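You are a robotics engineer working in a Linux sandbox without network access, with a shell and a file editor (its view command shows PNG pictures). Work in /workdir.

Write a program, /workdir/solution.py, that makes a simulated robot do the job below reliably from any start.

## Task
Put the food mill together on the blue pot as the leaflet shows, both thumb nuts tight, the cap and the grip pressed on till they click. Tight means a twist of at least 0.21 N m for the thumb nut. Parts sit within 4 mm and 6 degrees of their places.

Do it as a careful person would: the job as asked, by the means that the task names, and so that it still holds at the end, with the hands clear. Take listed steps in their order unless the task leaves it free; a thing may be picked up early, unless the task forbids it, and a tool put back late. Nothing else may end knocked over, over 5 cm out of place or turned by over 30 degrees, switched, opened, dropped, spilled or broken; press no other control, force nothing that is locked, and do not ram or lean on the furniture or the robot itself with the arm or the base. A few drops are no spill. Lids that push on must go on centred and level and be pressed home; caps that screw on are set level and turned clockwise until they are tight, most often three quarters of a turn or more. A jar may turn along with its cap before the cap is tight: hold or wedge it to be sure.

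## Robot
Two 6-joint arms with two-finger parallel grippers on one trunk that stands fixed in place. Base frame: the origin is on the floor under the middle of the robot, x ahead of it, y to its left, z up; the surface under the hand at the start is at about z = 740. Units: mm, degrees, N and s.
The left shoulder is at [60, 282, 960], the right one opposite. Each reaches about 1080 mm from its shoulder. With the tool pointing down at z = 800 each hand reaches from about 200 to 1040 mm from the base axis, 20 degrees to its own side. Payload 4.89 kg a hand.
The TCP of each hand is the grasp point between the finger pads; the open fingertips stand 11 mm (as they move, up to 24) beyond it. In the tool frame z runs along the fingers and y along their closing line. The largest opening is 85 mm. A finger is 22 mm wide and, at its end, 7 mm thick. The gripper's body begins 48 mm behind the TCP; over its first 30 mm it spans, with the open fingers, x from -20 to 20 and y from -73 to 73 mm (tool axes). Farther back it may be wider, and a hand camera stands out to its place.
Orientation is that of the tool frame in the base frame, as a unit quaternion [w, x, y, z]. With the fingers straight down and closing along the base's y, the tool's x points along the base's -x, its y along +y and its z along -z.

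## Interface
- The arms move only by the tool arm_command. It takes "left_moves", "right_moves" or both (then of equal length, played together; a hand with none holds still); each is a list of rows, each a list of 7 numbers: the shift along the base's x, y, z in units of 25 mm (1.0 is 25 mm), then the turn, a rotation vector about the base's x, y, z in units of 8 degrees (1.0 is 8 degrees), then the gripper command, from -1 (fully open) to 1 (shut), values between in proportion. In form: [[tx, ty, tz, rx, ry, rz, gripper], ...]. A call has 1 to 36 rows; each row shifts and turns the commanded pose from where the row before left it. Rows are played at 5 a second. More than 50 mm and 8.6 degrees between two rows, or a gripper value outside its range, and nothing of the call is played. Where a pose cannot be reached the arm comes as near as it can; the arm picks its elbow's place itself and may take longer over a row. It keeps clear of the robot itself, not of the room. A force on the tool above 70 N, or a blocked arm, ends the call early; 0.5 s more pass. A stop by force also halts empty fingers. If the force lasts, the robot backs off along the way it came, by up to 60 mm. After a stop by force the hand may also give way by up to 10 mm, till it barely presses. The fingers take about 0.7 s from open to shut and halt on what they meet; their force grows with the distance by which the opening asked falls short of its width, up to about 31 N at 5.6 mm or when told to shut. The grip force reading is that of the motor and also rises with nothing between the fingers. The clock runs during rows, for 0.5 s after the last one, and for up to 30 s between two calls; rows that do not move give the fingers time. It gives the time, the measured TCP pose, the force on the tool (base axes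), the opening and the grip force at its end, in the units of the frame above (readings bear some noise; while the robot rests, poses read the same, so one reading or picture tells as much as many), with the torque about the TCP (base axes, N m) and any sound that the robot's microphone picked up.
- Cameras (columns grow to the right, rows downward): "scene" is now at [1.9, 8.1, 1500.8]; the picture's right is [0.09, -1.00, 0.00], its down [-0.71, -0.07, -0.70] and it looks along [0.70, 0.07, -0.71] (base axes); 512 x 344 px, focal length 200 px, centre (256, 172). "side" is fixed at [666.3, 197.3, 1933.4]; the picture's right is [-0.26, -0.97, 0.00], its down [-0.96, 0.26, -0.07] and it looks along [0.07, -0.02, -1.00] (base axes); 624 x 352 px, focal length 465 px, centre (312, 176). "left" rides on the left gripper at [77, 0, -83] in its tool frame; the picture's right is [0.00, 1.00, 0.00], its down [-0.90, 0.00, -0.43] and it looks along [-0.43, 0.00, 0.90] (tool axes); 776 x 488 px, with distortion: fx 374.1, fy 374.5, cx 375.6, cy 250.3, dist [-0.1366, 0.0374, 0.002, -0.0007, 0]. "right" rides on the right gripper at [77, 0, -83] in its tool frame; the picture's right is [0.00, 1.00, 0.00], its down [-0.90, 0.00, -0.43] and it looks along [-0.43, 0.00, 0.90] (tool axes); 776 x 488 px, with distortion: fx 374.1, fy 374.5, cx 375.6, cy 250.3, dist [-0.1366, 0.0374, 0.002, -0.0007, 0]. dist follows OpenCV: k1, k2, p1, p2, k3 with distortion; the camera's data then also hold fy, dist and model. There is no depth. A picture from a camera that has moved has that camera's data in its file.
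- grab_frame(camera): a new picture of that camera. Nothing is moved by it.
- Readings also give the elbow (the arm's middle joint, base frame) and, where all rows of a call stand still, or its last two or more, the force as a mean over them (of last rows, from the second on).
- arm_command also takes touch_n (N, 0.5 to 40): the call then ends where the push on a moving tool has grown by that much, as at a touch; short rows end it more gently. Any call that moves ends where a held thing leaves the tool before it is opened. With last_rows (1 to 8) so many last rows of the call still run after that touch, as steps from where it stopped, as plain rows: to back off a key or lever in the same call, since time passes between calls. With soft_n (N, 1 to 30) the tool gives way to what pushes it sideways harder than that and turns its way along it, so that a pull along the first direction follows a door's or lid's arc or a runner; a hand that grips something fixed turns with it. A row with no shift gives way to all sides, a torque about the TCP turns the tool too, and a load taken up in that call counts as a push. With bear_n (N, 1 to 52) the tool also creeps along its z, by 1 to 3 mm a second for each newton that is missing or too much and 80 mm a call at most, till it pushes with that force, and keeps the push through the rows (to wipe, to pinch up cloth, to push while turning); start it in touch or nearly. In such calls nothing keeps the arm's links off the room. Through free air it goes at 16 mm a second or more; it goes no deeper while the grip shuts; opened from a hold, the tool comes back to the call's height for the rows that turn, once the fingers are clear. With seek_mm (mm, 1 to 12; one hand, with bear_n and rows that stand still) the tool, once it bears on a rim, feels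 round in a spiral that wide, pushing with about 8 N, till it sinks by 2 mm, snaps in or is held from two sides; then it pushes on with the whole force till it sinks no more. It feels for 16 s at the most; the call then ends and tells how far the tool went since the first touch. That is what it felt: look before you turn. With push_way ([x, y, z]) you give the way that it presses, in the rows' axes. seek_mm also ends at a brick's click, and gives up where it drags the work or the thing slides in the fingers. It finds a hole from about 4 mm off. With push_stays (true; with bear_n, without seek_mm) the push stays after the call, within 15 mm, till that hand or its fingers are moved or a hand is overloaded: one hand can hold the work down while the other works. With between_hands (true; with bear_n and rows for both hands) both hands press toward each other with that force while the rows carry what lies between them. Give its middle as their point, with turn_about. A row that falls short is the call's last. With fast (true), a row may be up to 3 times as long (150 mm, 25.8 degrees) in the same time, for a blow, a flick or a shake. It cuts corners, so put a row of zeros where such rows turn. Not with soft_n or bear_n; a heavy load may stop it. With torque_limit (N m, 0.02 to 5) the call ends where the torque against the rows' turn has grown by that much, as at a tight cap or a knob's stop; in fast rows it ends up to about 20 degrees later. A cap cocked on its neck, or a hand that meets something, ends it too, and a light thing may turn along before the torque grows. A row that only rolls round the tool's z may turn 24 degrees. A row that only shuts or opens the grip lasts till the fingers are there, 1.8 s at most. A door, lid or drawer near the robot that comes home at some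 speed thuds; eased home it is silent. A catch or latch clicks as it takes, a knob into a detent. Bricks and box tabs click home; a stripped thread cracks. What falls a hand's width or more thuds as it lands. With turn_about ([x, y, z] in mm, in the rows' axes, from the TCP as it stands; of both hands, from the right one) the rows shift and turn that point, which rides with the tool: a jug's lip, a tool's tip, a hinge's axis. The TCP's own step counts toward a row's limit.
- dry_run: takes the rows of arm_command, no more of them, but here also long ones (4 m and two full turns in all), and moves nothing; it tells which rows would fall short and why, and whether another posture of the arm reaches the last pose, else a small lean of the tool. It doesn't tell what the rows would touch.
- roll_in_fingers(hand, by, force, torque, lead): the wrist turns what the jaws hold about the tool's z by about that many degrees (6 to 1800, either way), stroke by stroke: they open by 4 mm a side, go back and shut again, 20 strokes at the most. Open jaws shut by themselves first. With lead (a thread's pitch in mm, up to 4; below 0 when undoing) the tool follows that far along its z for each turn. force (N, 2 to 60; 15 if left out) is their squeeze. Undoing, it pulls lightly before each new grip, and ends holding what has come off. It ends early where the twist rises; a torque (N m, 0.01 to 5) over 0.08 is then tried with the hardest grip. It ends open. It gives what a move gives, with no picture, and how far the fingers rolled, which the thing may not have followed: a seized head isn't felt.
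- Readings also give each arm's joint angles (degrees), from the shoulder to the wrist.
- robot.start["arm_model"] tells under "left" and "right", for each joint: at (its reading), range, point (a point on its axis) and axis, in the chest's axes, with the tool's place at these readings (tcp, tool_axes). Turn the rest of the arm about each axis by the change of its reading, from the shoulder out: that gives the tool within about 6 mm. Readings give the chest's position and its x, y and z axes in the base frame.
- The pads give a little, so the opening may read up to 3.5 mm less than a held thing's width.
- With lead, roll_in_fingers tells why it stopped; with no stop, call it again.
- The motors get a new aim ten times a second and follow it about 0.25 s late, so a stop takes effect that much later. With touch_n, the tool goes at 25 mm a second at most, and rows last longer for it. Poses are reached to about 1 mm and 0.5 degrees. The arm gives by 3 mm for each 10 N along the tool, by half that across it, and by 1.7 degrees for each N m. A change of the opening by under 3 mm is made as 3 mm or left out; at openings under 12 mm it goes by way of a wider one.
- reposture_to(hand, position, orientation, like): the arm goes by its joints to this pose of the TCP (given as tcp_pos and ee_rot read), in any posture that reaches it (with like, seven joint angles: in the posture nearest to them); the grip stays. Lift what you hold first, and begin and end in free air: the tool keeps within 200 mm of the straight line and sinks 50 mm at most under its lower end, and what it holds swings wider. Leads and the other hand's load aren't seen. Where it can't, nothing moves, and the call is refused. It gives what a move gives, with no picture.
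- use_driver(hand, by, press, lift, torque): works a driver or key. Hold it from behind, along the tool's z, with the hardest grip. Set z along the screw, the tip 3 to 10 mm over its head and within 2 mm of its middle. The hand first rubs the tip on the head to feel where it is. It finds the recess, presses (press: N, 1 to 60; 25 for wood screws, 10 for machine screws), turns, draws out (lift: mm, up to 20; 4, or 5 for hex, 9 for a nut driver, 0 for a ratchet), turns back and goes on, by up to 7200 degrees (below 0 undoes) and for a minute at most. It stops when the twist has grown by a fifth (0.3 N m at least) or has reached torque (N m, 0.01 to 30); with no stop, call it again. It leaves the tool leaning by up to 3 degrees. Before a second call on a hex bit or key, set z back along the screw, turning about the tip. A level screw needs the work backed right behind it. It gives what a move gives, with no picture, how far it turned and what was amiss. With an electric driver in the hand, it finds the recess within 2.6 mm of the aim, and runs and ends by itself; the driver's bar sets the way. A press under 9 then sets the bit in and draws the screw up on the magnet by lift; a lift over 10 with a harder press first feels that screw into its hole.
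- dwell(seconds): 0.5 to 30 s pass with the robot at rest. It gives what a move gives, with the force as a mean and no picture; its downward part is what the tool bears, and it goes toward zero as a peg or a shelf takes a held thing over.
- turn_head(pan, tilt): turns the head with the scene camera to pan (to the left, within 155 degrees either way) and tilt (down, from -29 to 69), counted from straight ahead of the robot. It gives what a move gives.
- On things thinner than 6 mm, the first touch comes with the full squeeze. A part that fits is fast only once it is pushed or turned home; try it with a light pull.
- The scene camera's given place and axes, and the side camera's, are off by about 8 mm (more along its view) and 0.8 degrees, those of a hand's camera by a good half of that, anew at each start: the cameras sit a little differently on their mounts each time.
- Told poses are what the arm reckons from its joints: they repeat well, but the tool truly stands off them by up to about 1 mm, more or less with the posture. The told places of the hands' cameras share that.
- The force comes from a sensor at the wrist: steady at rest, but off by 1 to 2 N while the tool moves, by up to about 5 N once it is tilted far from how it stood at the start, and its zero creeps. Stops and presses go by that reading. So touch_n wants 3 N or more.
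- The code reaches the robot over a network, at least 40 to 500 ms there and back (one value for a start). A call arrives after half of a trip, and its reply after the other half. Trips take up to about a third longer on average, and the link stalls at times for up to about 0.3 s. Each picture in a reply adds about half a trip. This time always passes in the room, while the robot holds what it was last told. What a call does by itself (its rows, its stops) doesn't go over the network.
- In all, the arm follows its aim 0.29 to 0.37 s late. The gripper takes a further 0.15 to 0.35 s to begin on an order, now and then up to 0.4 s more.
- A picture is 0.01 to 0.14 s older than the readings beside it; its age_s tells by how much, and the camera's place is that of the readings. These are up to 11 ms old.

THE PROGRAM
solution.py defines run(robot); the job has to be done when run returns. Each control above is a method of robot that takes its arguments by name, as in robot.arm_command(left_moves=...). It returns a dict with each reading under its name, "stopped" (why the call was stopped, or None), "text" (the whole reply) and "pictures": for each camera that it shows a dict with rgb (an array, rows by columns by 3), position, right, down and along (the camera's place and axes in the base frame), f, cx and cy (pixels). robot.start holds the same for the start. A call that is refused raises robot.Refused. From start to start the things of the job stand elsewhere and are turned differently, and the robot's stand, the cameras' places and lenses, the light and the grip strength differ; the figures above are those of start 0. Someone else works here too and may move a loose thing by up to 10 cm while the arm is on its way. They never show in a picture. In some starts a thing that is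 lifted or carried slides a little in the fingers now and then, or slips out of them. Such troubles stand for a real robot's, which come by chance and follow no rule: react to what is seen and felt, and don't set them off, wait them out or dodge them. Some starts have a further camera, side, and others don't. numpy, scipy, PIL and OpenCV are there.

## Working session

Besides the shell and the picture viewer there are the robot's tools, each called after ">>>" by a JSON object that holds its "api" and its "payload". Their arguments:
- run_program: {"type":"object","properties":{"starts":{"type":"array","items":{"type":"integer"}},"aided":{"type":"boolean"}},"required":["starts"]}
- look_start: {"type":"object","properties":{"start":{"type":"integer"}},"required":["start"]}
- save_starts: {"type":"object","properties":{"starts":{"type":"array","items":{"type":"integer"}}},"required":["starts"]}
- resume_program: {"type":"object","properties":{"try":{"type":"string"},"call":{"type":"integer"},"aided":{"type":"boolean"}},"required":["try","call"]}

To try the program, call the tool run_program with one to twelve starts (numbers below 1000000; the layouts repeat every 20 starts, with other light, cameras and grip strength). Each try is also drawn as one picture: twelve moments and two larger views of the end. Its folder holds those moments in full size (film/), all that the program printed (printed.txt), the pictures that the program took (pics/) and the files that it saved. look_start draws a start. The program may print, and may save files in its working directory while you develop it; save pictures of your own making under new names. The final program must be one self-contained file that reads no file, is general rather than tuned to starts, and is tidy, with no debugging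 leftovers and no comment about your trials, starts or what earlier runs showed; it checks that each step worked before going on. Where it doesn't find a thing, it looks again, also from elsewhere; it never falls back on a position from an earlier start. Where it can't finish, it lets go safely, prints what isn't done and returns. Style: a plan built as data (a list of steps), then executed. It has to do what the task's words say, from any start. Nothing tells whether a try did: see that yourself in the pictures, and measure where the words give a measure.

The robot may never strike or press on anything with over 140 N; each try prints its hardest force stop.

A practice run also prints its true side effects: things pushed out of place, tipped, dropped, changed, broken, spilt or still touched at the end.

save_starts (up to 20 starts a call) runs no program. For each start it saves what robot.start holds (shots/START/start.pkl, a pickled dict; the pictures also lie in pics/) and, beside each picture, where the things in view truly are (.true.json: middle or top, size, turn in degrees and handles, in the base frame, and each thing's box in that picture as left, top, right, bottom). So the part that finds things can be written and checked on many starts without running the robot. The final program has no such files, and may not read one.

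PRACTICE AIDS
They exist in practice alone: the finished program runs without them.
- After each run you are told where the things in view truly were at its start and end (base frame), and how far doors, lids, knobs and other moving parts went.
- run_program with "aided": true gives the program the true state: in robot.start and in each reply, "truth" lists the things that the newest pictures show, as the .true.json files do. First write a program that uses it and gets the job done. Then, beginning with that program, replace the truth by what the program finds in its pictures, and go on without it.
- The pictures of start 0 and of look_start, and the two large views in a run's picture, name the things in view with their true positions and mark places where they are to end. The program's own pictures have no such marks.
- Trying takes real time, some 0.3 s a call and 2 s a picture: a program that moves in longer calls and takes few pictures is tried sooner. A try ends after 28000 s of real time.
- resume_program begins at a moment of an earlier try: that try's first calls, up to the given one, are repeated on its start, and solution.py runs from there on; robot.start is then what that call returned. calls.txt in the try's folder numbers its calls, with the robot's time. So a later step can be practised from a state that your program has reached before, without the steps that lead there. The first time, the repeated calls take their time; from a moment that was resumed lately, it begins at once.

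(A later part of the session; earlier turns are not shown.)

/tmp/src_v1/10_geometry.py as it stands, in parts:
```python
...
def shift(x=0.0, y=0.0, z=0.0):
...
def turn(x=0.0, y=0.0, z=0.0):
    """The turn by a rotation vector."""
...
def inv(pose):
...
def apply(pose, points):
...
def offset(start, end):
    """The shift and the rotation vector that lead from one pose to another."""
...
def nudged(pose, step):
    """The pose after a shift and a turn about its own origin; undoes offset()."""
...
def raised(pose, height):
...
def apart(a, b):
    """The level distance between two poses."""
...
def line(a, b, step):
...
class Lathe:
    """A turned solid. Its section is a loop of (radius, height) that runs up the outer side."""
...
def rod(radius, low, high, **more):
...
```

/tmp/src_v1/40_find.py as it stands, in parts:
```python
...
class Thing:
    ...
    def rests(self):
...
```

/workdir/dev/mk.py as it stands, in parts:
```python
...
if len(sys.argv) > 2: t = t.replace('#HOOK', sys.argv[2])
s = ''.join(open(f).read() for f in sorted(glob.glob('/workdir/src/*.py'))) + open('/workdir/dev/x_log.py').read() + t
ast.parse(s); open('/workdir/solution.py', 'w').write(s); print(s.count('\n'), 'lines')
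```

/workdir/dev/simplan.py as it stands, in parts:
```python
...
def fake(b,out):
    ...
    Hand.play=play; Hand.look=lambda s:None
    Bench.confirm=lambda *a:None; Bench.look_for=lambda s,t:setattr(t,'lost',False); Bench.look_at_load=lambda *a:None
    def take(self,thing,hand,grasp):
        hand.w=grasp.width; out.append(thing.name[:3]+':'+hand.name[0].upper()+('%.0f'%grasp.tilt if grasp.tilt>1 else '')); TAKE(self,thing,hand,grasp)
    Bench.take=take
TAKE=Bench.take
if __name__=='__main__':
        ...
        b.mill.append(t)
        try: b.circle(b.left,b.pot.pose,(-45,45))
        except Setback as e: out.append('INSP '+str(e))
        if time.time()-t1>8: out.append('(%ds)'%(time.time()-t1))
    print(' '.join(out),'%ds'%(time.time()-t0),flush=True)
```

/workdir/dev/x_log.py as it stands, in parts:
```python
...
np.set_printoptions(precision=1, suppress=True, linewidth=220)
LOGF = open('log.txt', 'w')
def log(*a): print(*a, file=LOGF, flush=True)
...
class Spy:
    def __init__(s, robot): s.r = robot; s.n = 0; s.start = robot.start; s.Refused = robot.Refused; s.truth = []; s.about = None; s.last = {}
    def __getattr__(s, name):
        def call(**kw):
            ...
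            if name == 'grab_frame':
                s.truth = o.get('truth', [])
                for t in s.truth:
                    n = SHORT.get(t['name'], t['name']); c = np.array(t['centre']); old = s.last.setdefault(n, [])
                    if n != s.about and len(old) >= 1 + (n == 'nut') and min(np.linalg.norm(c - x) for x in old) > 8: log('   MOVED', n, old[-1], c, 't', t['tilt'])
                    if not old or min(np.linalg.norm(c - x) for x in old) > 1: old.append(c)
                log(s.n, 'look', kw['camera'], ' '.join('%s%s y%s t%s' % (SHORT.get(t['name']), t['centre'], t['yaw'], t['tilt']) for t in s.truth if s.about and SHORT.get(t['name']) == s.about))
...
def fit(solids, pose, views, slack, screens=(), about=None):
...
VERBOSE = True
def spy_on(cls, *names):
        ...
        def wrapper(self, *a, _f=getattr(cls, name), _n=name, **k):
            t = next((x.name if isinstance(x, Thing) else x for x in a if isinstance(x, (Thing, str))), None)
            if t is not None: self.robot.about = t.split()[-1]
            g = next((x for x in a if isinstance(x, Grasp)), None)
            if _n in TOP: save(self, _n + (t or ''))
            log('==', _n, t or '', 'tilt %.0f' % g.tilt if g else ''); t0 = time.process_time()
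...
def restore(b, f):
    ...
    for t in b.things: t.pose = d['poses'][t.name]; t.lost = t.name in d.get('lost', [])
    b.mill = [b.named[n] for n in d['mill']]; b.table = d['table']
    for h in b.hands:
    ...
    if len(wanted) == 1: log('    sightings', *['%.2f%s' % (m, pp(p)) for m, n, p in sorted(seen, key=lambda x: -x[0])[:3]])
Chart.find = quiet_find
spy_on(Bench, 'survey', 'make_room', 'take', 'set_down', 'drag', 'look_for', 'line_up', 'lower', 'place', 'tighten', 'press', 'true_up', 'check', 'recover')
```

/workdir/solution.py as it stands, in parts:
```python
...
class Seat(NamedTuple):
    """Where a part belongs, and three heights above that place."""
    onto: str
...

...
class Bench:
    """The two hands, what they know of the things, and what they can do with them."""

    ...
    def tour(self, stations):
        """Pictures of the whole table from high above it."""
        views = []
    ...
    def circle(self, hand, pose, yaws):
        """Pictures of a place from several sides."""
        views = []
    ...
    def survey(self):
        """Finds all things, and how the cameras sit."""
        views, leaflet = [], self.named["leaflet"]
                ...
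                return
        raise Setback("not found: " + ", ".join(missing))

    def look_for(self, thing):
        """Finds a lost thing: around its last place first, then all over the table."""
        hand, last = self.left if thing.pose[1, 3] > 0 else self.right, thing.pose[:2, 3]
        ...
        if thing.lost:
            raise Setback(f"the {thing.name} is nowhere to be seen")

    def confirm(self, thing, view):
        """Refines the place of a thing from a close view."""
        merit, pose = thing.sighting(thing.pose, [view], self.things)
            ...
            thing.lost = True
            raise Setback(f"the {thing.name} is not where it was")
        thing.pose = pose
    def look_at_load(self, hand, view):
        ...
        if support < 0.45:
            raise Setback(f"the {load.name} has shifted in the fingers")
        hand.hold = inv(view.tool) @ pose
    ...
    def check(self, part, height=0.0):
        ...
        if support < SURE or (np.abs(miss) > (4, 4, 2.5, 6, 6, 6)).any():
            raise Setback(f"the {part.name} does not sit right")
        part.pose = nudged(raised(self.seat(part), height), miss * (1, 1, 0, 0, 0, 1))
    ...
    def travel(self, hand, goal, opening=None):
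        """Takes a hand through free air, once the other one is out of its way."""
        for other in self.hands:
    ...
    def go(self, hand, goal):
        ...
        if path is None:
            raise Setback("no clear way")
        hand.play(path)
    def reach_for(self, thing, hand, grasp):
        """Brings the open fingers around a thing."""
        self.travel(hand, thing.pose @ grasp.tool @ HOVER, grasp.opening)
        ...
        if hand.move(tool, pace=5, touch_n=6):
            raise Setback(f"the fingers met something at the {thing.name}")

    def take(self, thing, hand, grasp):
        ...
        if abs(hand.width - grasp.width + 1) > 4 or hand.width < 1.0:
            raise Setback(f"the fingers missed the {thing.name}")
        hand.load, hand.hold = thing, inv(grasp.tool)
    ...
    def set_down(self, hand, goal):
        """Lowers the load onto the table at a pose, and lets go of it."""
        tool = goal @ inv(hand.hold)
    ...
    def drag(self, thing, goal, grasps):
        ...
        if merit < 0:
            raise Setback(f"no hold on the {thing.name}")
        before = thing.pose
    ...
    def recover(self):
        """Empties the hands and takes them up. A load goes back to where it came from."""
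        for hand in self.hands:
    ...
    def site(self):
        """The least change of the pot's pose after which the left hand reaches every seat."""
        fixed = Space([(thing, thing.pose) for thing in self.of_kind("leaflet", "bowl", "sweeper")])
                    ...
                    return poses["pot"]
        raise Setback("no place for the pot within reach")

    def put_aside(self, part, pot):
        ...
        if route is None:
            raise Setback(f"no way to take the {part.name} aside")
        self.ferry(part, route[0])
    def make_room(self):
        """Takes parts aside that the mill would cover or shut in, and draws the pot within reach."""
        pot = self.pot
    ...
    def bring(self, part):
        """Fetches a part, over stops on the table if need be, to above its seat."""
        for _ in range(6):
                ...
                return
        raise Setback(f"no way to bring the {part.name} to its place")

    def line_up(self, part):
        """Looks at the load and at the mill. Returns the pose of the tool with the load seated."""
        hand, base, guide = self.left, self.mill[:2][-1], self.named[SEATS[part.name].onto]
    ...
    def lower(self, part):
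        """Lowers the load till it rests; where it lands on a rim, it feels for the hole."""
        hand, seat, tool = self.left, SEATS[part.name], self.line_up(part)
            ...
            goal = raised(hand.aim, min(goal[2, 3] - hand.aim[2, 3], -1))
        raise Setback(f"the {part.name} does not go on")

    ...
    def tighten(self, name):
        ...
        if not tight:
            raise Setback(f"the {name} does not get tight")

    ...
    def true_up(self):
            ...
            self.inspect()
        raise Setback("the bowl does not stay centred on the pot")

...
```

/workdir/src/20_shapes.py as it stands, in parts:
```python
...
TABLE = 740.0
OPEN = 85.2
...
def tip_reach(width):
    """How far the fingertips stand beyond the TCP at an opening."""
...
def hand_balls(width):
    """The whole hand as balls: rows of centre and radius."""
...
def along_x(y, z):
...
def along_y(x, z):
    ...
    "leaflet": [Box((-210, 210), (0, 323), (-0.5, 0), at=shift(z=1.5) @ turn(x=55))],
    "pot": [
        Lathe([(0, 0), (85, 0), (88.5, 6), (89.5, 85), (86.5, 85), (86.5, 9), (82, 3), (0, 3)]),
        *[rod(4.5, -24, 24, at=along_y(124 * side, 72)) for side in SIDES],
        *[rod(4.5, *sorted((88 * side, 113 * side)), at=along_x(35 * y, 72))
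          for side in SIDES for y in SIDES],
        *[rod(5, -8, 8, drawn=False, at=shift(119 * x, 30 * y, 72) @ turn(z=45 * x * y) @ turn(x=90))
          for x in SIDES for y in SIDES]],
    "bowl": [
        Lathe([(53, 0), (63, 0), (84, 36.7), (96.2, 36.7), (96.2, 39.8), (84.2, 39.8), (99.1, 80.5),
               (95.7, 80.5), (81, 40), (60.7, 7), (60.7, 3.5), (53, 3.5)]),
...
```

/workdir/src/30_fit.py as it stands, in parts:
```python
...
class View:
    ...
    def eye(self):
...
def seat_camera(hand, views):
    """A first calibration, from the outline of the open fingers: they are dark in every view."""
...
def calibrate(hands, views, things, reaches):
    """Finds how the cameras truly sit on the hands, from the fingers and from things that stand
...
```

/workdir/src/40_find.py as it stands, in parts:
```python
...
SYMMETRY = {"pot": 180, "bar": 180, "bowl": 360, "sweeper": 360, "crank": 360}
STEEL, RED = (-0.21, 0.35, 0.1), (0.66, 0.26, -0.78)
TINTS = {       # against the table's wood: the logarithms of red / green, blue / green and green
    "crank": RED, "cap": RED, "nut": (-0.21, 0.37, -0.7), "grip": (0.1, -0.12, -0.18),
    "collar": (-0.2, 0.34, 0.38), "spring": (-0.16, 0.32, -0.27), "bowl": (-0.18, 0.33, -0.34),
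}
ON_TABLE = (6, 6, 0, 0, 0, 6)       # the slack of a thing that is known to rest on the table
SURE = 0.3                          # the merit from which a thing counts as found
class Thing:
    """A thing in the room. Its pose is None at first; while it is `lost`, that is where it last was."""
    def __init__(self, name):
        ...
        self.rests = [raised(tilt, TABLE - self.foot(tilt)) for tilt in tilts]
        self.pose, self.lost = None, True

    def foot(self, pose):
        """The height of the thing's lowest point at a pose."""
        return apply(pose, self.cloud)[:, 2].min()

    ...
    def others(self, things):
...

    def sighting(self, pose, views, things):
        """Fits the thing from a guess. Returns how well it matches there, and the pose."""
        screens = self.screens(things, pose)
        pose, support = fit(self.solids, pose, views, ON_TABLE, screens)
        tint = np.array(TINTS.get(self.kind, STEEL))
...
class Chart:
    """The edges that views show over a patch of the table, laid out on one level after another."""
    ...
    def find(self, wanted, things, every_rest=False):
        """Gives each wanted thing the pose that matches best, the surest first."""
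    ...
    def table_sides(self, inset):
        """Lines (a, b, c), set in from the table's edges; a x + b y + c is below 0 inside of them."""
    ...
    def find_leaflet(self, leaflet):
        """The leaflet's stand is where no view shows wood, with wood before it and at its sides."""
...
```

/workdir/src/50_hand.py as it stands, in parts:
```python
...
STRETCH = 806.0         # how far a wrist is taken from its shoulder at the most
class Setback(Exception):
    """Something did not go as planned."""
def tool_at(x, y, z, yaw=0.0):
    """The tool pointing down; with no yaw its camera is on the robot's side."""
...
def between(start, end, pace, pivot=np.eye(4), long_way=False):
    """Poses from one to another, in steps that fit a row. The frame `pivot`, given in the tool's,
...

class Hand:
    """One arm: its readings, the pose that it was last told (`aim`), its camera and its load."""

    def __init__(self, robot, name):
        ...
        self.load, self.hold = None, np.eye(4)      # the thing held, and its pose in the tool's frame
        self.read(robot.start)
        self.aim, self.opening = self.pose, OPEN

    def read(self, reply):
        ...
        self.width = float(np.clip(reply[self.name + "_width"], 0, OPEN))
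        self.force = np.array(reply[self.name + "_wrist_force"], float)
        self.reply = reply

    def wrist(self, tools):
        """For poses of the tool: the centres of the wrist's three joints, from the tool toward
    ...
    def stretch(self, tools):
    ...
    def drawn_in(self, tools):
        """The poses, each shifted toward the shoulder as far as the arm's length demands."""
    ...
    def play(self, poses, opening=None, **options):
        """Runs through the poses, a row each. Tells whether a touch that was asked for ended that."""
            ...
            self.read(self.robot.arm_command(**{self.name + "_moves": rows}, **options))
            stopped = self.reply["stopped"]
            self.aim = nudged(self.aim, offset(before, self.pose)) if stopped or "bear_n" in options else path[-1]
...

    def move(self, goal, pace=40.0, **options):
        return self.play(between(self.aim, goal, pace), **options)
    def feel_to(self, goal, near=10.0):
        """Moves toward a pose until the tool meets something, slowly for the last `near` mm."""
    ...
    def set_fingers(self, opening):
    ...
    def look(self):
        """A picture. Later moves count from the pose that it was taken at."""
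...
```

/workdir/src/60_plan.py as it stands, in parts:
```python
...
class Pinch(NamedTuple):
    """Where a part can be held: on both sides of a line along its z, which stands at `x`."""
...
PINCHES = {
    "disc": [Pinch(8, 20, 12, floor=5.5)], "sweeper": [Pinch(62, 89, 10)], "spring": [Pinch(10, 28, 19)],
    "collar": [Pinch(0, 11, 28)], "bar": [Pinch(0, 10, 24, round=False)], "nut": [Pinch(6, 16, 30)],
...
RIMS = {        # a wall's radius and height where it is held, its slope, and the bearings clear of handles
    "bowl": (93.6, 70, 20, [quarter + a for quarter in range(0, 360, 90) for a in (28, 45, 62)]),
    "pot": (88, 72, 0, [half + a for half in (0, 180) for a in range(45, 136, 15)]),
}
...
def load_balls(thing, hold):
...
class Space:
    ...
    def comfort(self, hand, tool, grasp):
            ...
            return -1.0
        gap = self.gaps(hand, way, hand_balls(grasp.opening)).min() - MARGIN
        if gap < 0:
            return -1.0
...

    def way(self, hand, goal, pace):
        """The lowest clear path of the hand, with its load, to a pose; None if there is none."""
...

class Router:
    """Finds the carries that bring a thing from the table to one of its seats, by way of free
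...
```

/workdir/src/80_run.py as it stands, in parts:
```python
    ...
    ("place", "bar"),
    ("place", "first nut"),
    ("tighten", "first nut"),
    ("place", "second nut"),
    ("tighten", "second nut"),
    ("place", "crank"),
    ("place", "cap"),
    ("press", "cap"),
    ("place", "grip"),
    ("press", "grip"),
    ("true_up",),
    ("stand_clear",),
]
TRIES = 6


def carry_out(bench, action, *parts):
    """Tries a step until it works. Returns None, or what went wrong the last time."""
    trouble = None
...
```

```bash
cd /workdir; cp -r src /tmp/src_v2; python3 - <<'E'
def sub(f, a, b):
    s = open(f).read(); assert s.count(a) == 1, (f, a, s.count(a)); open(f, 'w').write(s.replace(a, b))
f = 'src/20_shapes.py'
s = open(f).read(); i = s.index('    "pot": ['); j = s.index('    "bowl": [')
s = s[:i] + '''    "pot": [
        Lathe([(0, 0), (85, 0), (88.5, 6), (89.5, 85), (86.5, 85), (86.5, 10), (85.5, 6.5), (83, 4),
               (79.5, 3), (0, 3)]),
        *[rod(4.5, -23, 23, at=along_y(122 * side, 73.2)) for side in SIDES],
        *[rod(4.5, *sorted((86 * side, 110 * side)), at=along_x(34.6 * y, 73.2))
          for side in SIDES for y in SIDES],
        *[rod(5, -8, 8, drawn=False, at=shift(118 * x, 30 * y, 73.2) @ turn(z=45 * x * y) @ turn(x=90))
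          for x in SIDES for y in SIDES]],
''' + s[j:]
open(f, 'w').write(s)

f = 'src/40_find.py'
sub(f, '''        self.pose, self.lost = None, True

''', '''        self.pose, self.lost = None, True
        self.berth = None       # where it was last taken from the table
        self.clicked = False

''')

f = 'src/50_hand.py'
sub(f, '''        self.reply = reply

''', '''        self.stopped = reply.get("stopped") or ""
        self.heard += " ".join(line for line in reply.get("text", "").splitlines() if line.startswith("heard"))

''')
sub(f, '''        self.force = np.array(reply[self.name + "_wrist_force"], float)
''', '')
sub(f, '''        self.read(robot.start)
''', '''        self.heard = ""
        self.read(robot.start)
''')
s = open(f).read(); i = s.index('            stopped = self.reply["stopped"]'); j = s.index('    def move(')
s = s[:i] + '''            cut_short = self.stopped or "bear_n" in options
            self.aim = nudged(self.aim, offset(before, self.pose)) if cut_short else path[-1]
            if self.load is not None and (self.width < 1.0 or "left the tool" in self.stopped):
                load, self.load = self.load, None
                load.pose, load.lost = shift(*(self.pose @ self.hold)[:2, 3]) @ load.rests[0], True
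                raise Setback(f"the {load.name} slipped out of the fingers")
            if self.stopped and not options:
                raise Setback(self.stopped)
            if self.stopped:
                return True
        return False

''' + s[j:]
open(f, 'w').write(s)
sub(f, '''class Hand:
''', '''def thinned(poses, pace):
    """As few of the poses after the first as keep the steps within a row."""
    rows = [poses[0]]
    for pose, following in zip(poses[1:], poses[2:]):
        step = offset(rows[-1], following)
        if np.linalg.norm(step[:3]) > pace or np.linalg.norm(step[3:]) > 8:
            rows.append(pose)
    return [*rows[1:], poses[-1]]


def leg(start, end, pace):
    return between(start, end, pace) if np.abs(offset(start, end)).max() > 0.1 else []


class Hand:
''')

f = 'src/60_plan.py'
sub(f, '"spring": [Pinch(10, 28, 19)]', '"spring": [Pinch(17, 28, 19, floor=16)]')
sub(f, '''HOVER =''', '''CLEARANCE = 22.0        # the gap that they keep on their way, where there is room for it
HOVER =''')
s = open(f).read(); i = s.index('    def way('); j = s.index('class Router')
s = s[:i] + '''    def over(self, hand, track, carried, margin):
        """The poses of a track, lifted till they clear the things, with ramps between; or None."""
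        count = np.arange(len(track))
        heights, tried = track[:, 2, 3].copy(), np.zeros(len(track))
        while heights.max() < 1160:
            track[:, 2, 3] = heights = (heights - 24.0 * np.abs(count - count[:, None])).max(1)
            poses, tight = hand.drawn_in(track), heights != tried
            tight[tight] = self.gaps(hand, poses[tight], carried) < margin
            if not tight.any():
                return poses
            heights, tried = heights + 6.0 * tight, heights
        return None

    def way(self, hand, goal, clearance):
        """A clear path of the hand to a pose, or None. A load stays as low as the things allow."""
        load, pace, pivot = hand.load, 40.0, np.eye(4)
        bare = carried = hand_balls(hand.opening if load is None else round(hand.width))
        if load is not None:
            carried, pace, pivot = np.vstack([bare, load_balls(load, hand.hold)]), 25.0, hand.hold
        least = min(MARGIN, self.gaps(hand, [hand.aim, goal], bare).min() - 2)
        starts = hand.aim, hand.drawn_in(hand.aim @ HOVER)
        for margin, start, long_way in itertools.product((clearance, MARGIN), starts, (False, True)):
            track = np.array([start, *between(start, goal, 12.0, pivot, long_way)])
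            if load is None:
                track[:, 2, 3] = max(start[2, 3], goal[2, 3])
            else:
                track[:, 2, 3] += [TABLE + clearance - load.foot(tool @ hand.hold) for tool in track]
                track[[0, -1], 2, 3] = np.maximum(track[[0, -1], 2, 3], (start[2, 3], goal[2, 3]))
            if (track := self.over(hand, track, carried, margin)) is not None:
                path = np.array([*leg(hand.aim, start, pace / 2), *leg(start, track[0], pace / 2),
                                 *thinned(track, pace), *leg(track[-1], goal, pace / 2)])
                if hand.spare(path).min() > -6 and self.gaps(hand, path, bare).min() >= least:
                    return list(path)
        return None


''' + s[j:]
open(f, 'w').write(s)
sub(f, '''        gap = self.gaps(hand, way, hand_balls(grasp.opening)).min() - MARGIN
''', '''        above = [raised(way[-1], height) for height in (30, 60, 90)]
        gap = self.gaps(hand, [*way, *above], hand_balls(grasp.opening)).min() - MARGIN
''')
E
cat > src/70_work.py <<'E'


# ----------------------------------------------------------------------------------------------
# The work at the table
# ----------------------------------------------------------------------------------------------

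class Seat(NamedTuple):
    """Where a part belongs, and three heights above that place."""
    onto: str
    place: np.ndarray   # in the frame of the part that it goes onto
    rest: float         # where its weight alone leaves it
    entry: float        # where it first meets the mill
    clear: float        # from where the camera sees past it
    droop: float = 0.0  # by how many degrees its far end hangs until the cap holds it


SEATS = {
    "bowl": Seat("pot", shift(z=48.5), 0, 36, 55),
    "disc": Seat("bowl", shift(z=3.5), 0, 8, 90),
    "sweeper": Seat("disc", shift(z=2.8), 0, 20, 90),
    "spring": Seat("sweeper", shift(z=34.2), 0, 83, 97),
    "collar": Seat("sweeper", shift(z=62.2), 0, 55, 72),
    "bar": Seat("bowl", shift(z=80), 0, 44, 58),
    "first nut": Seat("bowl", shift(-110, 0, 90), 6.3, 11, 33),
    "second nut": Seat("bowl", shift(110, 0, 90), 6.3, 11, 33),
    "crank": Seat("sweeper", shift(z=89.2), 0.4, 27, 44, droop=4.6),
    "grip": Seat("crank", shift(70, 0, 9.5), 1, 27, 46),
    "cap": Seat("sweeper", shift(z=105.2), 1.4, 12, 32),
}
SURVEY = (      # x, y, z and yaw of the left hand; the right hand takes the mirror image
    (570, 420, 1100, 0), (770, 480, 1100, 25), (770, 230, 1090, -25), (590, 170, 1100, 0))
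SECOND_SURVEY = ((680, 560, 1040, 40), (800, 380, 1040, 70), (720, 150, 1040, -70), (540, 260, 1040, -30))
AREA = (440, -560), (1150, 900)
TWIST, PITCH = 0.32, 1.0    # to what torque the nuts are tightened, in N m, and their thread
PUSHES = (8, 15, 22, 30, 38, 45, 52)    # the forces with which a click is tried for, in N


class Bench:
    """The two hands, what they know of the things, and what they can do with them."""

    def __init__(self, robot):
        self.robot = robot
        self.left, self.right = self.hands = [Hand(robot, "left"), Hand(robot, "right")]
        self.named = {name: Thing(name) for name in ("leaflet", "pot", *SEATS)}
        self.things = list(self.named.values())
        self.pot, self.bowl = self.named["pot"], self.named["bowl"]
        self.mill = [self.pot]      # what has been put together so far
        self.ready = False          # whether it stands within reach, with room around it
        self.table = None           # the sides of an area that is surely on the table

    @property
    def base(self):
        """The part by which the mill is known in pictures: the pot, until the bowl covers it."""
        return self.mill[:2][-1]

    def of_kind(self, *kinds):
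        return [thing for thing in self.things if thing.kind in kinds]

    def loose(self):
        return [thing for thing in self.things[1:] if thing not in self.mill]

    def seat(self, part):
        return self.named[SEATS[part.name].onto].pose @ SEATS[part.name].place

    def settled(self, part):
        """Where a part lies when it has just been put on."""
        return self.seat(part) @ shift(z=SEATS[part.name].rest) @ turn(y=SEATS[part.name].droop)

    def move_part(self, part, pose):
        """Notes a new pose of a part of the mill; what sits on it goes along."""
        for rider in self.mill[1:]:
            if SEATS[rider.name].onto == part.name:
                self.move_part(rider, pose @ inv(part.pose) @ rider.pose)
        part.pose = pose

    # Looking

    def tour(self, stations):
        """Pictures of the whole table from high above it."""
        views = []
        for hand in self.hands:
            for x, y, z, yaw in stations:
                self.travel(hand, tool_at(x, y * hand.side, z, yaw * hand.side), OPEN)
                views.append(hand.look())
        return views

    def circle(self, hand, pose, yaws, back=0.0):
        """Pictures of a place from several sides."""
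        views = []
        for yaw in yaws:
            self.travel(hand, hand.drawn_in(tool_at(*pose[:2, 3], 1000, yaw) @ shift(back)), OPEN)
            views.append(hand.look())
        return views

    def survey(self):
        """Finds all things, and how the cameras sit."""
        views, leaflet = [], self.named["leaflet"]
        for stations in (SURVEY, SECOND_SURVEY):
            views += self.tour(stations)
            for hand in self.hands:
                seat_camera(hand, [view for view in views if view.hand is hand])
            for thing in self.things:
                thing.pose, thing.lost = None, True
            Chart(views, *AREA, 4.0).find(self.of_kind("pot", "bowl", "bar"), self.things)
            calibrate(self.hands, views, leaflet.others(self.things), (10, 6, 4, 2.5, 1.5))
            coarse = Chart(views, AREA[0], np.add(AREA[1], 250), 8.0)
            coarse.find_leaflet(leaflet)
            self.table = coarse.table_sides(25.0)
            for cell, size in ((3.0, 60), (2.0, 0)):
                wanted = [thing for thing in self.things[1:] if thing.lost and thing.span > size]
                Chart(views, *AREA, cell).find(wanted, self.things, every_rest=stations is SECOND_SURVEY)
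            calibrate(self.hands, views, leaflet.others(self.things), (2.5, 1.5))
            if not (missing := [thing.name for thing in self.things if thing.lost]):
                return
        raise Setback("not found: " + ", ".join(missing))

    def look_for(self, thing):
        """Finds a lost thing: around its last place first, then all over the table."""
        hand, last = self.left if thing.pose[1, 3] > 0 else self.right, thing.pose
        company = [other for other in self.things if thing is not self.base or other not in self.mill]
        views = self.circle(hand, last, (-60, 0, 60))
        if thing not in self.mill and apart(last, self.pot.pose) < 200:
            self.look_on_mill(thing, views)
        if thing.lost:
            Chart(views, last[:2, 3] - 220, last[:2, 3] + 220, 2.0).find([thing], company, every_rest=True)
        for stations in (SURVEY, SECOND_SURVEY):
            if thing.lost:
                views += self.tour(stations)
                Chart(views, *AREA, 2.0).find([thing], company, every_rest=True)
        if thing.lost:
            raise Setback(f"the {thing.name} is nowhere to be seen")

    def look_on_mill(self, part, views):
        """Sees whether a lost part has fallen into its place."""
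        if self.named[SEATS[part.name].onto] in self.mill:
            merit, pose = part.sighting(self.settled(part), views, self.things)
            if merit > 0.5:
                part.pose, part.lost = pose, False

    def find_mill(self):
        base, before = self.base, self.base.pose
        base.rests = [shift(z=before[2, 3])]
        self.look_for(base)
        change, base.pose = base.pose @ inv(before), before
        self.move_part(self.pot, change @ self.pot.pose)

    def confirm(self, thing, view):
        """Refines the place of a thing from a close view."""
        merit, pose = thing.sighting(thing.pose, [view], self.things)
        if merit < SURE:
            thing.lost = True
            raise Setback(f"the {thing.name} is not where it was")
        self.move_part(thing, pose)

    def look_at_load(self, hand, view):
        """Measures how the load sits in the fingers: as it was taken, unless it clearly has slid."""
        load, pose = hand.load, view.tool @ hand.hold
        if load.kind in RIMS:
            about, slacks = shift(*view.tool[:3, 3]), [(1, 1, 1, 1.5, 1.5, 3), (3, 3, 3, 4, 4, 6)]
        else:
            about, slacks = view.tool, [(0.5, 0.3, 0.7, 0.3, 0.5, 0.3), (1.5, 0.3, 3, 0.5, 3, 1), (4, 0.3, 5, 0.5, 8, 1)]
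        fits = [fit(load.solids, pose, [view], slack, about=about) for slack in slacks]
        pose, support = fits[np.argmax([support - 0.08 * k for k, (_, support) in enumerate(fits)])]
        if support < 0.45:
            raise Setback(f"the {load.name} has shifted in the fingers")
        hand.hold = inv(view.tool) @ pose

    def follow(self, part, views, slack, screens=()):
        """Refits a part of the mill."""
        screens = [*part.screens(self.things, part.pose), *screens]
        pose, support = fit(part.solids, part.pose, views, slack, screens)
        if support < SURE:
            self.base.lost, self.ready = True, False
            raise Setback(f"the {part.name} is not where it was")
        self.move_part(part, pose)

    def inspect(self):
        """Two views of the mill, in which it is found anew."""
        views = self.circle(self.left, self.pot.pose, (-45, 45))
        self.follow(self.base, views, (3, 3, 0.5, 0, 0, 3))
        return views

    def sits(self, part, views, due):
        """Does a part lie at the pose that is due? It is noted wherever it is seen."""
        slack = (1.5, 1.5, 3, 1.5, 1.5, 3 * (part.kind in SYMMETRY))
        pose, support = fit(part.solids, due, views, slack, part.screens(self.things, due))
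        miss = offset(due, pose)
        right = support > SURE and (np.abs(miss) < (4, 4, 2.5, 4, 4, 6)).all()
        self.move_part(part, nudged(due, miss * (1, 1, 0, 0, 0, 1)) if right else pose)
        part.lost = support < SURE
        return right

    # Moving

    def space(self, *without):
        return Space([(thing, thing.pose) for thing in self.things
                      if thing not in without and thing.pose is not None])

    def travel(self, hand, goal, opening=None, clearance=CLEARANCE):
        """Takes a hand through free air, once the other one is out of its way."""
        for other in self.hands:
            if other is not hand and apart(other.aim, other.home) > 20:
                self.go(other, other.home)
        hand.opening = hand.opening if opening is None else opening
        self.go(hand, goal, clearance)

    def go(self, hand, goal, clearance=CLEARANCE):
        path = self.space(hand.load).way(hand, goal, clearance)
        if path is None:
            raise Setback("no clear way")
        hand.play(path)

    def best_grasp(self, thing, change=np.eye(4)):
        """The left hand's best hold on a part of the mill, both before and after a change of pose."""
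        space = self.space(thing, self.bowl, *[self.named["bar"], self.named["crank"]] * (thing.kind != "pot"))
        rated = [(min(merit, space.comfort(hand, change @ thing.pose @ grasp.tool, grasp)), grasp)
                 for merit, hand, grasp in space.takes(thing.pose, grasps_of(thing), [self.left])]
        merit, grasp = max(rated, key=lambda pair: pair[0], default=(-1, None))
        if merit < 0:
            raise Setback(f"no hold on the {thing.name}")
        return grasp

    def reach_for(self, thing, hand, grasp):
        """Brings the open fingers around a thing."""
        self.travel(hand, thing.pose @ grasp.tool @ HOVER, grasp.opening)
        self.confirm(thing, hand.look())
        tool = thing.pose @ grasp.tool
        hand.move(tool @ shift(z=-55))
        hand.aim = hand.pose
        if hand.move(tool, pace=5, touch_n=6):
            raise Setback(f"the fingers met something at the {thing.name}")

    def close_on(self, thing, hand, grasp):
        self.reach_for(thing, hand, grasp)
        hand.set_fingers(0.0)
        if abs(hand.width - grasp.width + 1) > 4 or hand.width < 1.0:
            raise Setback(f"the fingers missed the {thing.name}")

    def take(self, thing, hand, grasp):
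        self.close_on(thing, hand, grasp)
        hand.load, hand.hold = thing, inv(grasp.tool)
        if thing.berth is None or thing.foot(thing.pose) < TABLE + 3:
            thing.berth = thing.pose
        thing.pose = thing.berth

    def back_off(self, hand):
        hand.move(hand.drawn_in(hand.aim @ HOVER), pace=15)

    def let_go(self, hand):
        hand.load = None
        hand.set_fingers(min(round(hand.width) + 18.0, OPEN))
        self.back_off(hand)

    def set_down(self, hand, goal, clearance=CLEARANCE):
        """Lowers the load onto the table at a pose, and lets go of it."""
        tool = goal @ inv(hand.hold)
        self.travel(hand, hand.drawn_in(raised(tool, clearance)), clearance=clearance)
        hand.feel_to(raised(tool, -5), near=12)
        hand.load.pose = goal
        self.let_go(hand)

    def ferry(self, thing, carry):
        self.take(thing, carry.hand, carry.grasp)
        self.set_down(carry.hand, carry.goal)

    def drag(self, thing, change, ease=0.0):
        """Slides the mill by one of its parts. A pull upward by `ease` mm takes weight off it."""
        hand, grasp = self.left, self.best_grasp(thing, change)
        self.close_on(thing, hand, grasp)
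        start, end = hand.aim, change @ hand.aim
        path = between(raised(start, ease), raised(end, ease), 4.0, inv(grasp.tool))
        hand.play([raised(start, ease), *path, path[-1], end])
        self.let_go(hand)

    def recover(self):
        """Empties the hands and takes them up. A load goes back to where it came from."""
        for hand in self.hands:
            if hand.load is not None:
                hand.load.lost = True
                self.set_down(hand, hand.load.pose, clearance=55.0)
            elif hand.opening == 0 and hand.width > 1:
                self.let_go(hand)
            elif hand.pose[2, 3] < 990:
                self.back_off(hand)

    # Getting ready

    def planned(self, change):
        """Where the parts of the mill will be after a change of the pot's pose."""
        poses = {part.name: change @ part.pose for part in self.mill}
        for name, seat in SEATS.items():
            poses.setdefault(name, poses[seat.onto] @ seat.place)
        return poses

    def router(self, part, change=np.eye(4)):
        poses = self.planned(change)
        standing = [(other, other.pose) for other in part.others(self.things)]
        coming = [(other, poses[other.name]) for other in (self.pot, self.bowl) if other is not part]
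        seats = [poses[part.name] @ turn(z=yaw) for yaw in range(0, 360, SYMMETRY.get(part.kind, 30))]
        return Router(part, self.hands, Space(standing), Space(standing + coming), self.table, seats,
                      SEATS[part.name].clear)

    def within_reach(self):
        """The least change of the pot's pose after which the left hand reaches every seat."""
        fixed = self.space(*self.mill, *[part for part in self.loose() if part.kind not in ("bowl", "sweeper")])
        holds = {name: shift(z=seat.clear) @ grasps_of(self.named[name])[0].tool
                 for name, seat in SEATS.items() if name != "bowl"}
        steps = itertools.product(range(-150, 151, 10), range(-150, 151, 10), range(-20, 21, 10))
        for x, y, yaw in sorted(steps, key=lambda step: math.hypot(step[0], step[1], 1.2 * step[2])):
            change = nudged(self.pot.pose, np.array([x, y, 0, 0, 0, yaw])) @ inv(self.pot.pose)
            poses = self.planned(change)
            spare = STRETCH - self.left.stretch([poses[name] @ tool for name, tool in holds.items()]).max()
            if spare > (10 if x or y or yaw else 4):
                mill = np.vstack([apply(poses[thing.name], thing.cloud) for thing in (self.pot, self.bowl)])
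                if fixed.tree.query(mill)[0].min() > 10:
                    return change
        raise Setback("no place for the pot within reach")

    def put_aside(self, part, change=np.eye(4)):
        if part.lost:
            self.look_for(part)
        route = self.router(part, change).shortest(least_stops=1)
        if route is None:
            raise Setback(f"no way to take the {part.name} aside")
        self.ferry(part, route[0])

    def make_room(self):
        """Takes parts aside that the mill would cover or shut in, and draws the pot within reach."""
        for _ in range(3):
            if self.base.lost:
                self.find_mill()
            if self.base is self.pot and self.pot.pose[0, 1] < 0:       # its y points away from the robot
                self.pot.pose = self.pot.pose @ turn(z=180)
            change = self.within_reach()
            site = self.planned(change)
            mill = Space([(self.pot, pose) for pose in between(site["pot"], self.pot.pose, 15.0)]
                         + [(self.pot, site["pot"]), (self.bowl, site["bowl"])])
            for part, _ in itertools.product(self.loose(), range(2)):
                if part.lost:
                    self.look_for(part)
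                room = mill.room(apply(part.pose, part.cloud)) if part is not self.bowl else 100
                if room < 15 or room < 60 and not self.router(part, change).straight(part.pose):
                    self.put_aside(part, change)
            if np.allclose(change, np.eye(4)):
                self.ready = True
                return
            self.drag(self.base, change)
            self.move_part(self.pot, site["pot"])
            self.base.lost = True
        raise Setback("the pot does not come within reach")

    # Putting together

    def bring(self, part):
        """Fetches a part, over stops on the table if need be, to above its seat."""
        for _ in range(6):
            route = self.router(part).shortest()
            if route is None:
                around = Space([(part, part.pose)])
                near = {other: around.room(apply(other.pose, other.cloud))
                        for other in self.loose() if other is not part}
                if not near or min(near.values()) > 50:
                    break
                self.put_aside(min(near, key=near.get))
            elif len(route) > 1:
                self.ferry(part, route[0])
            else:
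                hand, grasp, seat = route[0]
                self.take(part, hand, grasp)
                self.travel(hand, seat @ shift(z=SEATS[part.name].clear) @ grasp.tool)
                same = inv(seat) @ self.seat(part)      # a turn that leaves the part as it is
                hand.hold = hand.hold @ same
                part.pose = part.berth = part.berth @ same
                return
        raise Setback(f"no way to bring the {part.name} to its place")

    def line_up(self, part):
        """Looks at the load and at the mill. Returns the pose of the tool with the load seated."""
        hand, guide = self.left, self.named[SEATS[part.name].onto]
        view = hand.look()
        self.look_at_load(hand, view)
        held = [(part.solids, view.tool @ hand.hold)]
        self.follow(self.base, [view], (3, 3, 0.5, 0, 0, 1.5), held)
        if guide is not self.base:
            self.follow(guide, [view], (0.7, 0.7, 0, 0.3, 0.3, 2 * (guide.kind in SYMMETRY)), held)
        return self.seat(part) @ inv(hand.hold)

    def lower(self, part):
        """Lowers the load till it rests; where it lands on a rim, it feels for the hole."""
        hand, seat, tool = self.left, SEATS[part.name], self.line_up(part)
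        axis, well_on = self.seat(part)[:3, 2], seat.rest + min((seat.entry - seat.rest) / 2, 7)
        hand.move(shift(*axis * (seat.entry + 6)) @ tool, pace=5, touch_n=8)
        hand.aim, goal = hand.pose, shift(*axis * (seat.rest - 3)) @ tool
        for _ in range(3):
            hand.move(goal, pace=2, touch_n=5)
            if offset(tool, hand.aim)[:3] @ axis < well_on:
                return
            hand.play([hand.aim] * 2, bear_n=8, seek_mm=4)
            goal = shift(*axis * min(offset(hand.aim, goal)[:3] @ axis, -1)) @ hand.aim
        raise Setback(f"the {part.name} does not go on")

    def place(self, name):
        """Puts a part on, unless it has fallen into its place, and sees that it sits there."""
        part, hand = self.named[name], self.left
        if not self.ready:
            self.make_room()
        if part.lost:
            self.look_for(part)
        hand.heard = ""
        if (np.abs(offset(self.settled(part), part.pose)) > (3, 3, 2, 3, 3, 5 if part.kind in SYMMETRY else 360)).any():
            self.bring(part)
            self.lower(part)
            part.pose = self.settled(part)
            self.let_go(hand)
        if not self.sits(part, self.inspect() if part is not self.bowl else self.circle(hand, part.pose, (-45, 45)), self.settled(part)):
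            raise Setback(f"the {name} does not sit right")
        self.mill.append(part)

    def tighten(self, name):
        nut, hand = self.named[name], self.left
        self.keep_on(nut)
        self.reach_for(nut, hand, self.best_grasp(nut))
        for _ in range(5):
            hand.read(self.robot.roll_in_fingers(hand=hand.name, by=1800, torque=TWIST, lead=PITCH))
            hand.aim, hand.opening = hand.pose, hand.width
            if hand.stopped:
                break
        tight = "twist" in hand.stopped
        self.back_off(hand)
        if not self.sits(nut, self.inspect(), self.seat(nut)) or not tight:
            raise Setback(f"the {name} does not get tight")

    def keep_on(self, part):
        """Puts a part on again if it has come off."""
        if part.lost or part not in self.mill or not self.ready:
            self.mill = [other for other in self.mill if other is not part]
            self.place(part.name)

    def press(self, name):
        """Pushes on a part with the shut fingers, harder and harder, until it clicks."""
        part, hand = self.named[name], self.left
        self.keep_on(part)
        top = apply(part.pose, [0, 0, part.cloud[:, 2].max()])
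        tool = raised(tool_at(*top), tip_reach(0.0))
        self.travel(hand, raised(tool, 20), 0.0)
        hand.aim = hand.pose
        hand.feel_to(raised(tool, -6), near=12)
        for force in PUSHES:
            hand.play([hand.aim] * 6, bear_n=force)
            if clicked := "snap" in hand.heard or "click" in hand.heard:
                break
        self.back_off(hand)
        if not clicked:
            self.sits(part, self.inspect(), self.seat(part))
            raise Setback(f"the {name} does not click")

    def true_up(self):
        """Centres the bowl on the pot, its lugs over the handles, by the bar that is fast on it."""
        for limit in (1.2, 1.5, 2, 3):
            views = self.circle(self.left, self.pot.pose, (-60, 60), back=110)
            self.follow(self.bowl, views, (3, 3, 0.5, 0, 0, 3))
            screens = self.pot.screens(self.things, self.pot.pose)
            self.pot.pose = fit(self.pot.solids, self.pot.pose, views, (4, 4, 0, 0, 0, 4), screens)[0]
            x, y, *_, yaw = offset(self.bowl.pose, self.seat(self.bowl))
            if max(math.hypot(x, y), abs(yaw)) < limit:
                return
            goal = nudged(self.bowl.pose, np.array([x, y, 0, 0, 0, yaw]))
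            self.drag(self.named["bar"], goal @ inv(self.bowl.pose), ease=2.0)
            self.move_part(self.bowl, goal)
        raise Setback("the bowl does not stay centred on the pot")

    def look_over(self):
        """A last look at the parts on top."""
        views = self.inspect()
        for part in self.of_kind("bar", "nut", "crank", "grip", "cap"):
            if not self.sits(part, views, self.seat(part)):
                raise Setback(f"the {part.name} does not sit right")

    def stand_clear(self):
        for hand in self.hands:
            self.go(hand, hand.home)
E
python3 - <<'E'
f='/workdir/src/80_run.py'; s=open(f).read()
s=s.replace('''    ("place", "crank"),
    ("place", "cap"),
    ("press", "cap"),
    ("place", "grip"),
    ("press", "grip"),
    ("true_up",),
''','''    ("true_up",),
    ("place", "crank"),
    ("place", "grip"),
    ("press", "grip"),      # before the cap, which this push would lever off again
    ("place", "cap"),
    ("press", "cap"),
    ("look_over",),
''').replace("TRIES = 6","TRIES = 10")
open(f,'w').write(s)
f='/workdir/src/40_find.py'; s=open(f).read(); s=s.replace("        self.clicked = False\n",""); open(f,'w').write(s)
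E
```

```text
(no output)
```

```bash
cd /workdir; cat > dev/ed.py <<'E'
def sub(f, a, b):
    f = '/workdir/src/' + f; s = open(f).read(); assert s.count(a) == 1, (f, a, s.count(a)); open(f, 'w').write(s.replace(a, b))
def cut(f, a, b, new):
    """replaces from the start of a up to (not including) b"""
    f = '/workdir/src/' + f; s = open(f).read(); assert s.count(a) == 1, (f, a, s.count(a)); i = s.index(a); j = s.index(b, i + 1) if b else len(s)
    open(f, 'w').write(s[:i] + new + s[j:])
W = '70_work.py'
E
python3 - <<'E'
exec(open('/workdir/dev/ed.py').read())
cut(W,'    def look_on_mill(','    def find_mill(','')
sub(W,'''        if thing not in self.mill and apart(last, self.pot.pose) < 200:
            self.look_on_mill(thing, views)
''','''        if thing is self.coming() and apart(last, self.pot.pose) < 200:
            self.admit(thing, views)
''')
sub(W,'''    def seat(self, part):''','''    def coming(self):
        """The part that goes on next."""
        return next((self.named[name] for name in SEATS if self.named[name] not in self.mill), None)

    def seat(self, part):''')
cut(W,'    def inspect(','    # Moving','''    def inspect(self):
        """Two views of the mill, in which the pot and the bowl are found anew."""
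        views = self.circle(self.left, self.pot.pose, (-55, 55), back=70)
        if self.bowl in self.mill:
            self.follow(self.bowl, views, (3, 3, 0.5, 0, 0, 3))
        screens = self.pot.screens(self.things, self.pot.pose)
        self.pot.pose = fit(self.pot.solids, self.pot.pose, views, (2, 2, 0, 0, 0, 2), screens)[0]
        return views

    def sits(self, part, views, due):
        """Does a part lie at the pose that is due? Wherever it is seen near it, that is noted."""
        slack = (1.5, 1.5, 3, 1.5, 1.5, 3 * (part.kind in SYMMETRY))
        merit, pose = part.sighting(due, views, self.things, slack)
        miss, part.lost = offset(due, pose), merit < SURE
        right = not part.lost and (np.abs(miss) < (4.5, 4.5, 3.2, 4, 4, 6)).all()
        self.move_part(part, nudged(due, miss * (1, 1, 0, 0, 0, 1)) if right else pose)
        return right

    def admit(self, part, views):
        """Counts a part to the mill if it sits in its place, fast or not yet, and only then."""
        self.mill = [other for other in self.mill if other is not part]
        if self.sits(part, views, self.settled(part)) or self.sits(part, views, self.seat(part)):
            self.mill.append(part)

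''')
cut(W,'    def place(','    def press(','''    def place(self, name):
        """Puts a part on, unless it is in its place already, and sees that it sits there."""
        part = self.named[name]
        if not self.ready:
            self.make_room()
        if part.lost:
            self.mill = [other for other in self.mill if other is not part]
            self.look_for(part)
        if part not in self.mill:
            self.bring(part)
            self.left.heard = ""
            self.lower(part)
            part.pose, part.lost = self.settled(part), True
            self.let_go(self.left)
            self.admit(part, self.inspect())
        if part not in self.mill:
            raise Setback(f"the {name} does not sit right")

    def tighten(self, name):
        nut, hand = self.named[name], self.left
        self.place(name)
        self.reach_for(nut, hand, self.best_grasp(nut))
        for _ in range(5):
            hand.read(self.robot.roll_in_fingers(hand=hand.name, by=1800, torque=TWIST, lead=PITCH))
            hand.aim, hand.opening = hand.pose, hand.width
            if hand.stopped:
                break
        tight = "twist" in hand.stopped
        self.back_off(hand)
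        views = self.inspect()
        if not (tight and self.sits(nut, views, self.seat(nut))):
            self.admit(nut, views)
            raise Setback(f"the {name} does not get tight")

''')
sub(W,'        self.keep_on(part)\n','        self.place(name)\n')
sub(W,'            self.sits(part, self.inspect(), self.seat(part))\n','            self.admit(part, self.inspect())\n')
cut(W,'            views = self.circle(self.left, self.pot.pose, (-60, 60), back=110)','            x, y, *_, yaw','            self.inspect()\n')
sub(W,'if part is not self.bowl else 100','if part not in (self.bowl, *self.mill) else 100')
sub('40_find.py','def sighting(self, pose, views, things):','def sighting(self, pose, views, things, slack=ON_TABLE):')
sub('40_find.py','fit(self.solids, pose, views, ON_TABLE, screens)','fit(self.solids, pose, views, slack, screens)')
E
python3 - <<'E'
f='/workdir/dev/x_log.py'; s=open(f).read()
s=s.replace("""                s.truth = o.get('truth', [])
""","""                s.truth = o.get('truth', []); pickle.dump((s.n, s.truth), TRUTHF); TRUTHF.flush()
""").replace("LOGF = open('log.txt', 'w')","LOGF = open('log.txt', 'w'); TRUTHF = open('truth.pkl', 'wb')")
s=s.replace("if n != s.about and len(old) >= 1 + (n == 'nut')","if n != s.about and n not in s.handled and len(old) >= 1 + (n == 'nut')").replace("s.last = {}","s.last = {}; s.handled = set()")
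s=s.replace("if not old or min(np.linalg.norm(c - x) for x in old) > 1: old.append(c)","if not old or min(np.linalg.norm(c - x) for x in old) > 1: old.append(c); s.handled.discard(n) if n != s.about else 0")
s=s.replace("            if t is not None: self.robot.about = t.split()[-1]\n","            if t is not None: self.robot.about = t.split()[-1]\n            if _n in ('take', 'drag'): self.robot.handled.add(self.robot.about)\n")
s=s.replace("'check', 'recover')","'sits', 'recover', 'look_over', 'reach_for')")
s=s.replace("b.mill = [b.named[n] for n in d['mill']];","b.ready = True; b.mill = [b.named[n] for n in d['mill']];")
s=s.replace("Chart.find = quiet_find","""Chart.find = quiet_find
_tint = Thing.tint
def tint(self, *a):
    r = _tint(self, *a); t = np.array(TINTS.get(self.kind, STEEL)); m = (r - t) / ([0.06, 0.06, 0.3] + 0.25 * np.abs(t))
    if VERBOSE: log('    tint', self.kind, '%.2f %.2f %.2f' % tuple(r), 'factor %.2f' % math.exp(-.5 * m @ m))
    return r
Thing.tint = tint""")
open(f,'w').write(s)
f='/workdir/dev/simplan.py'; s=open(f).read()
s=s.replace("Bench.look_for=lambda s,t:setattr(t,'lost',False)","Bench.look_for=lambda s,t:setattr(t,'lost',False)")
s=s.replace("TAKE(self,thing,hand,grasp)\n    Bench.take=take","TAKE(self,thing,hand,grasp)\n    Bench.close_on=take").replace("TAKE=Bench.take","TAKE=Bench.close_on")
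s=s.replace("b.circle(b.left,b.pot.pose,(-45,45))","b.circle(b.left,b.pot.pose,(-55,55),70)")
s=s.replace("        if time.time()-t1>8:","""        try:
            if t.kind=='nut': b.reach_for(t,b.left,b.best_grasp(t)); b.back_off(b.left)
            if name=='second nut': b.drag(b.named['bar'],shift(2,2),2.0)
            if name=='crank': t.pose=b.settled(t)
        except Setback as e: out.append('X '+str(e))
        if time.time()-t1>8:""")
open(f,'w').write(s)
E
export OMP_NUM_THREADS=1 OPENBLAS_NUM_THREADS=1; (python3 dev/simplan.py 'range(0,10)' > /tmp/o1 2>&1 & python3 dev/simplan.py 'range(10,20)' > /tmp/o2 2>&1; wait); cat /tmp/o1 /tmp/o2 | cut -c1-260
```

```text
0: fir:L [0 0 0] bow:L dis:L swe:R swe:L spr:L col:L bar:L fir:L sec:L bar:L cra:L gri:L45 gri:L cap:L 20s
1: [0 0 0] bow:L dis:R dis:L swe:R swe:L spr:L col:L bar:L fir:L sec:L bar:L cra:L gri:R45 gri:L cap:L 17s
2: col:L [0 0 0] bow:L dis:L15 dis:L swe:R swe:L spr:L col:L bar:L fir:L sec:L bar:L cra:L gri:L45 gri:L cap:L 19s
3: sec:L cra:L [0 0 0] bow:L dis:R dis:L swe:R swe:L spr:L col:L bar:L fir:L sec:L bar:L cra:L gri:R49 gri:L cap:L 19s
4: dis:R15 spr:L fir:L pot:L [-10 0 -10] bow:L dis:L swe:R swe:L spr:L col:L bar:L fir:L sec:L bar:L cra:L gri:R15 gri:R49 gri:L cap:L 22s
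5: dis:L25 [0 0 0] bow:L dis:L swe:R swe:L spr:L col:L bar:L fir:L sec:L bar:L cra:L gri:L45 gri:L cap:L 15s
6: spr:R fir:R pot:L [-20 10 -10] bow:L dis:R dis:L swe:R swe:L spr:L col:L bar:R bar:L fir:L sec:L bar:L cra:L gri:R45 gri:L cap:L 21s
7: spr:L fir:L gri:R45 [0 0 0] bow:L dis:L swe:R35 swe:L spr:L col:L bar:L fir:L sec:L bar:L cra:L gri:L cap:L 25s
8: dis:R35 col:L fir:L gri:L45 pot:L [-30 20 -20] bow:L dis:L swe:R35 swe:L spr:L col:L bar:L fir:L sec:L bar:L cra:L gri:L cap:R cap:L 26s
9: col:L fir:L cap:L [0 0 0] bow:L dis:L swe:R swe:L spr:L col:L bar:L fir:L sec:L bar:L cra:L gri:R35 gri:R69 gri:L cap:L 24s
10: spr:L [0 0 0] bow:L dis:L swe:R swe:L spr:L col:L bar:L fir:L sec:L bar:L cra:L gri:R45 gri:L cap:L 19s
11: spr:L col:L [0 0 0] bow:L dis:L15 dis:L swe:R35 swe:L spr:L col:L bar:L fir:L sec:L bar:L cra:L gri:L69 gri:L cap:L 21s
12: dis:R15 fir:L [0 0 0] bow:L dis:L swe:R swe:L spr:L col:L bar:L fir:L sec:L bar:L cra:L gri:L45 gri:L cap:L 18s
13: [0 0 0] bow:L dis:L swe:R swe:L spr:L col:L bar:L fir:L sec:L bar:L cra:L gri:L45 gri:L cap:L 17s
14: [0 0 0] bow:L dis:L swe:R swe:L spr:L col:L bar:L fir:L sec:L bar:L cra:L gri:R45 gri:L cap:L35 cap:L 23s
15: fir:L [0 0 0] bow:L dis:R dis:L swe:R swe:L spr:L col:L bar:R bar:L fir:L sec:L bar:L cra:L gri:R45 gri:L cap:L 19s
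16: [0 0 0] bow:L dis:R dis:L swe:R swe:L spr:L col:L bar:L fir:L sec:L bar:L cra:R cra:L gri:R45 gri:L cap:L 17s
17: dis:L25 fir:L gri:R49 cap:L pot:L [-30 10 -10] bow:L dis:L swe:R swe:L spr:L col:L bar:R bar:L fir:L sec:L bar:L cra:L gri:L cap:L 25s
18: dis:L35 spr:L pot:L [-40 10 -20] bow:L dis:L swe:R35 swe:L spr:L col:L bar:R15 bar:L fir:L sec:L bar:L cra:R cra:L gri:L45 gri:L cap:L 20s
19: fir:L gri:R45 [0 0 0] bow:L dis:L swe:R swe:L spr:L col:L bar:L fir:L sec:L bar:L cra:L gri:L cap:L 23s
```

```bash
cd /workdir; python3 dev/mk.py - ; cat > dev/ev.sh <<'E'
#!/bin/bash
# events of a batch: dev/ev.sh 016
for f in runs/$1_*/log.txt; do echo -n "$(basename $(dirname $f)): "; grep -E "^== (take|set_down|drag|lower|tighten|press|true_up|look_over|look_for [a-z ]+ $|SETBACK)|^####|MOVED|Traceback|seek_mm|limit|REFUSED" $f | sed -E 's/first nut/n1/g; s/second nut/n2/g; s/== take ([a-z12]{2,3})[a-z]* tilt 0/\1/; s/== take ([a-z12]{2,3})[a-z]* tilt ([0-9]+)/\1\2/; s/== set_down.*/v/; s/== lower.*/L/; s/== drag.*/drag/; s/== tighten.*/T/; s/== press.*/P/; s/== true_up.*/U/; s/== look_over.*/O/; s/== look_for.*/?/; s/== SETBACK in [a-z_]+ : (the )?(.*)/[\2]/; s/ +MOVED ([a-z]+).*/(M \1)/; s/.*seek_mm.*/seek/; s/.*limit.*/FORCE/; s/slipped out of the fingers/SLIP/; s/is not where it was/GONE/' | tr '\n' ' ' | cut -c1-${2:-600}; echo; done
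E
chmod +x dev/ev.sh; cat > dev/sec.sh <<'E'
#!/bin/bash
# dev/sec.sh run pattern before count [cols] [nth]
f=$(ls -d runs/$1*)/log.txt; n=$(grep -n "$2" $f | sed -n "${6:-1}p" | cut -d: -f1); tail -n +$((n-$3)) $f | head -$4 | sed -E 's/ T [-0-9. ]+ w/ w/; s/  +/ /g; s/\[ /[/g' | cut -c1-${5:-150}
E
chmod +x dev/sec.sh
```

```text
1842 lines
```

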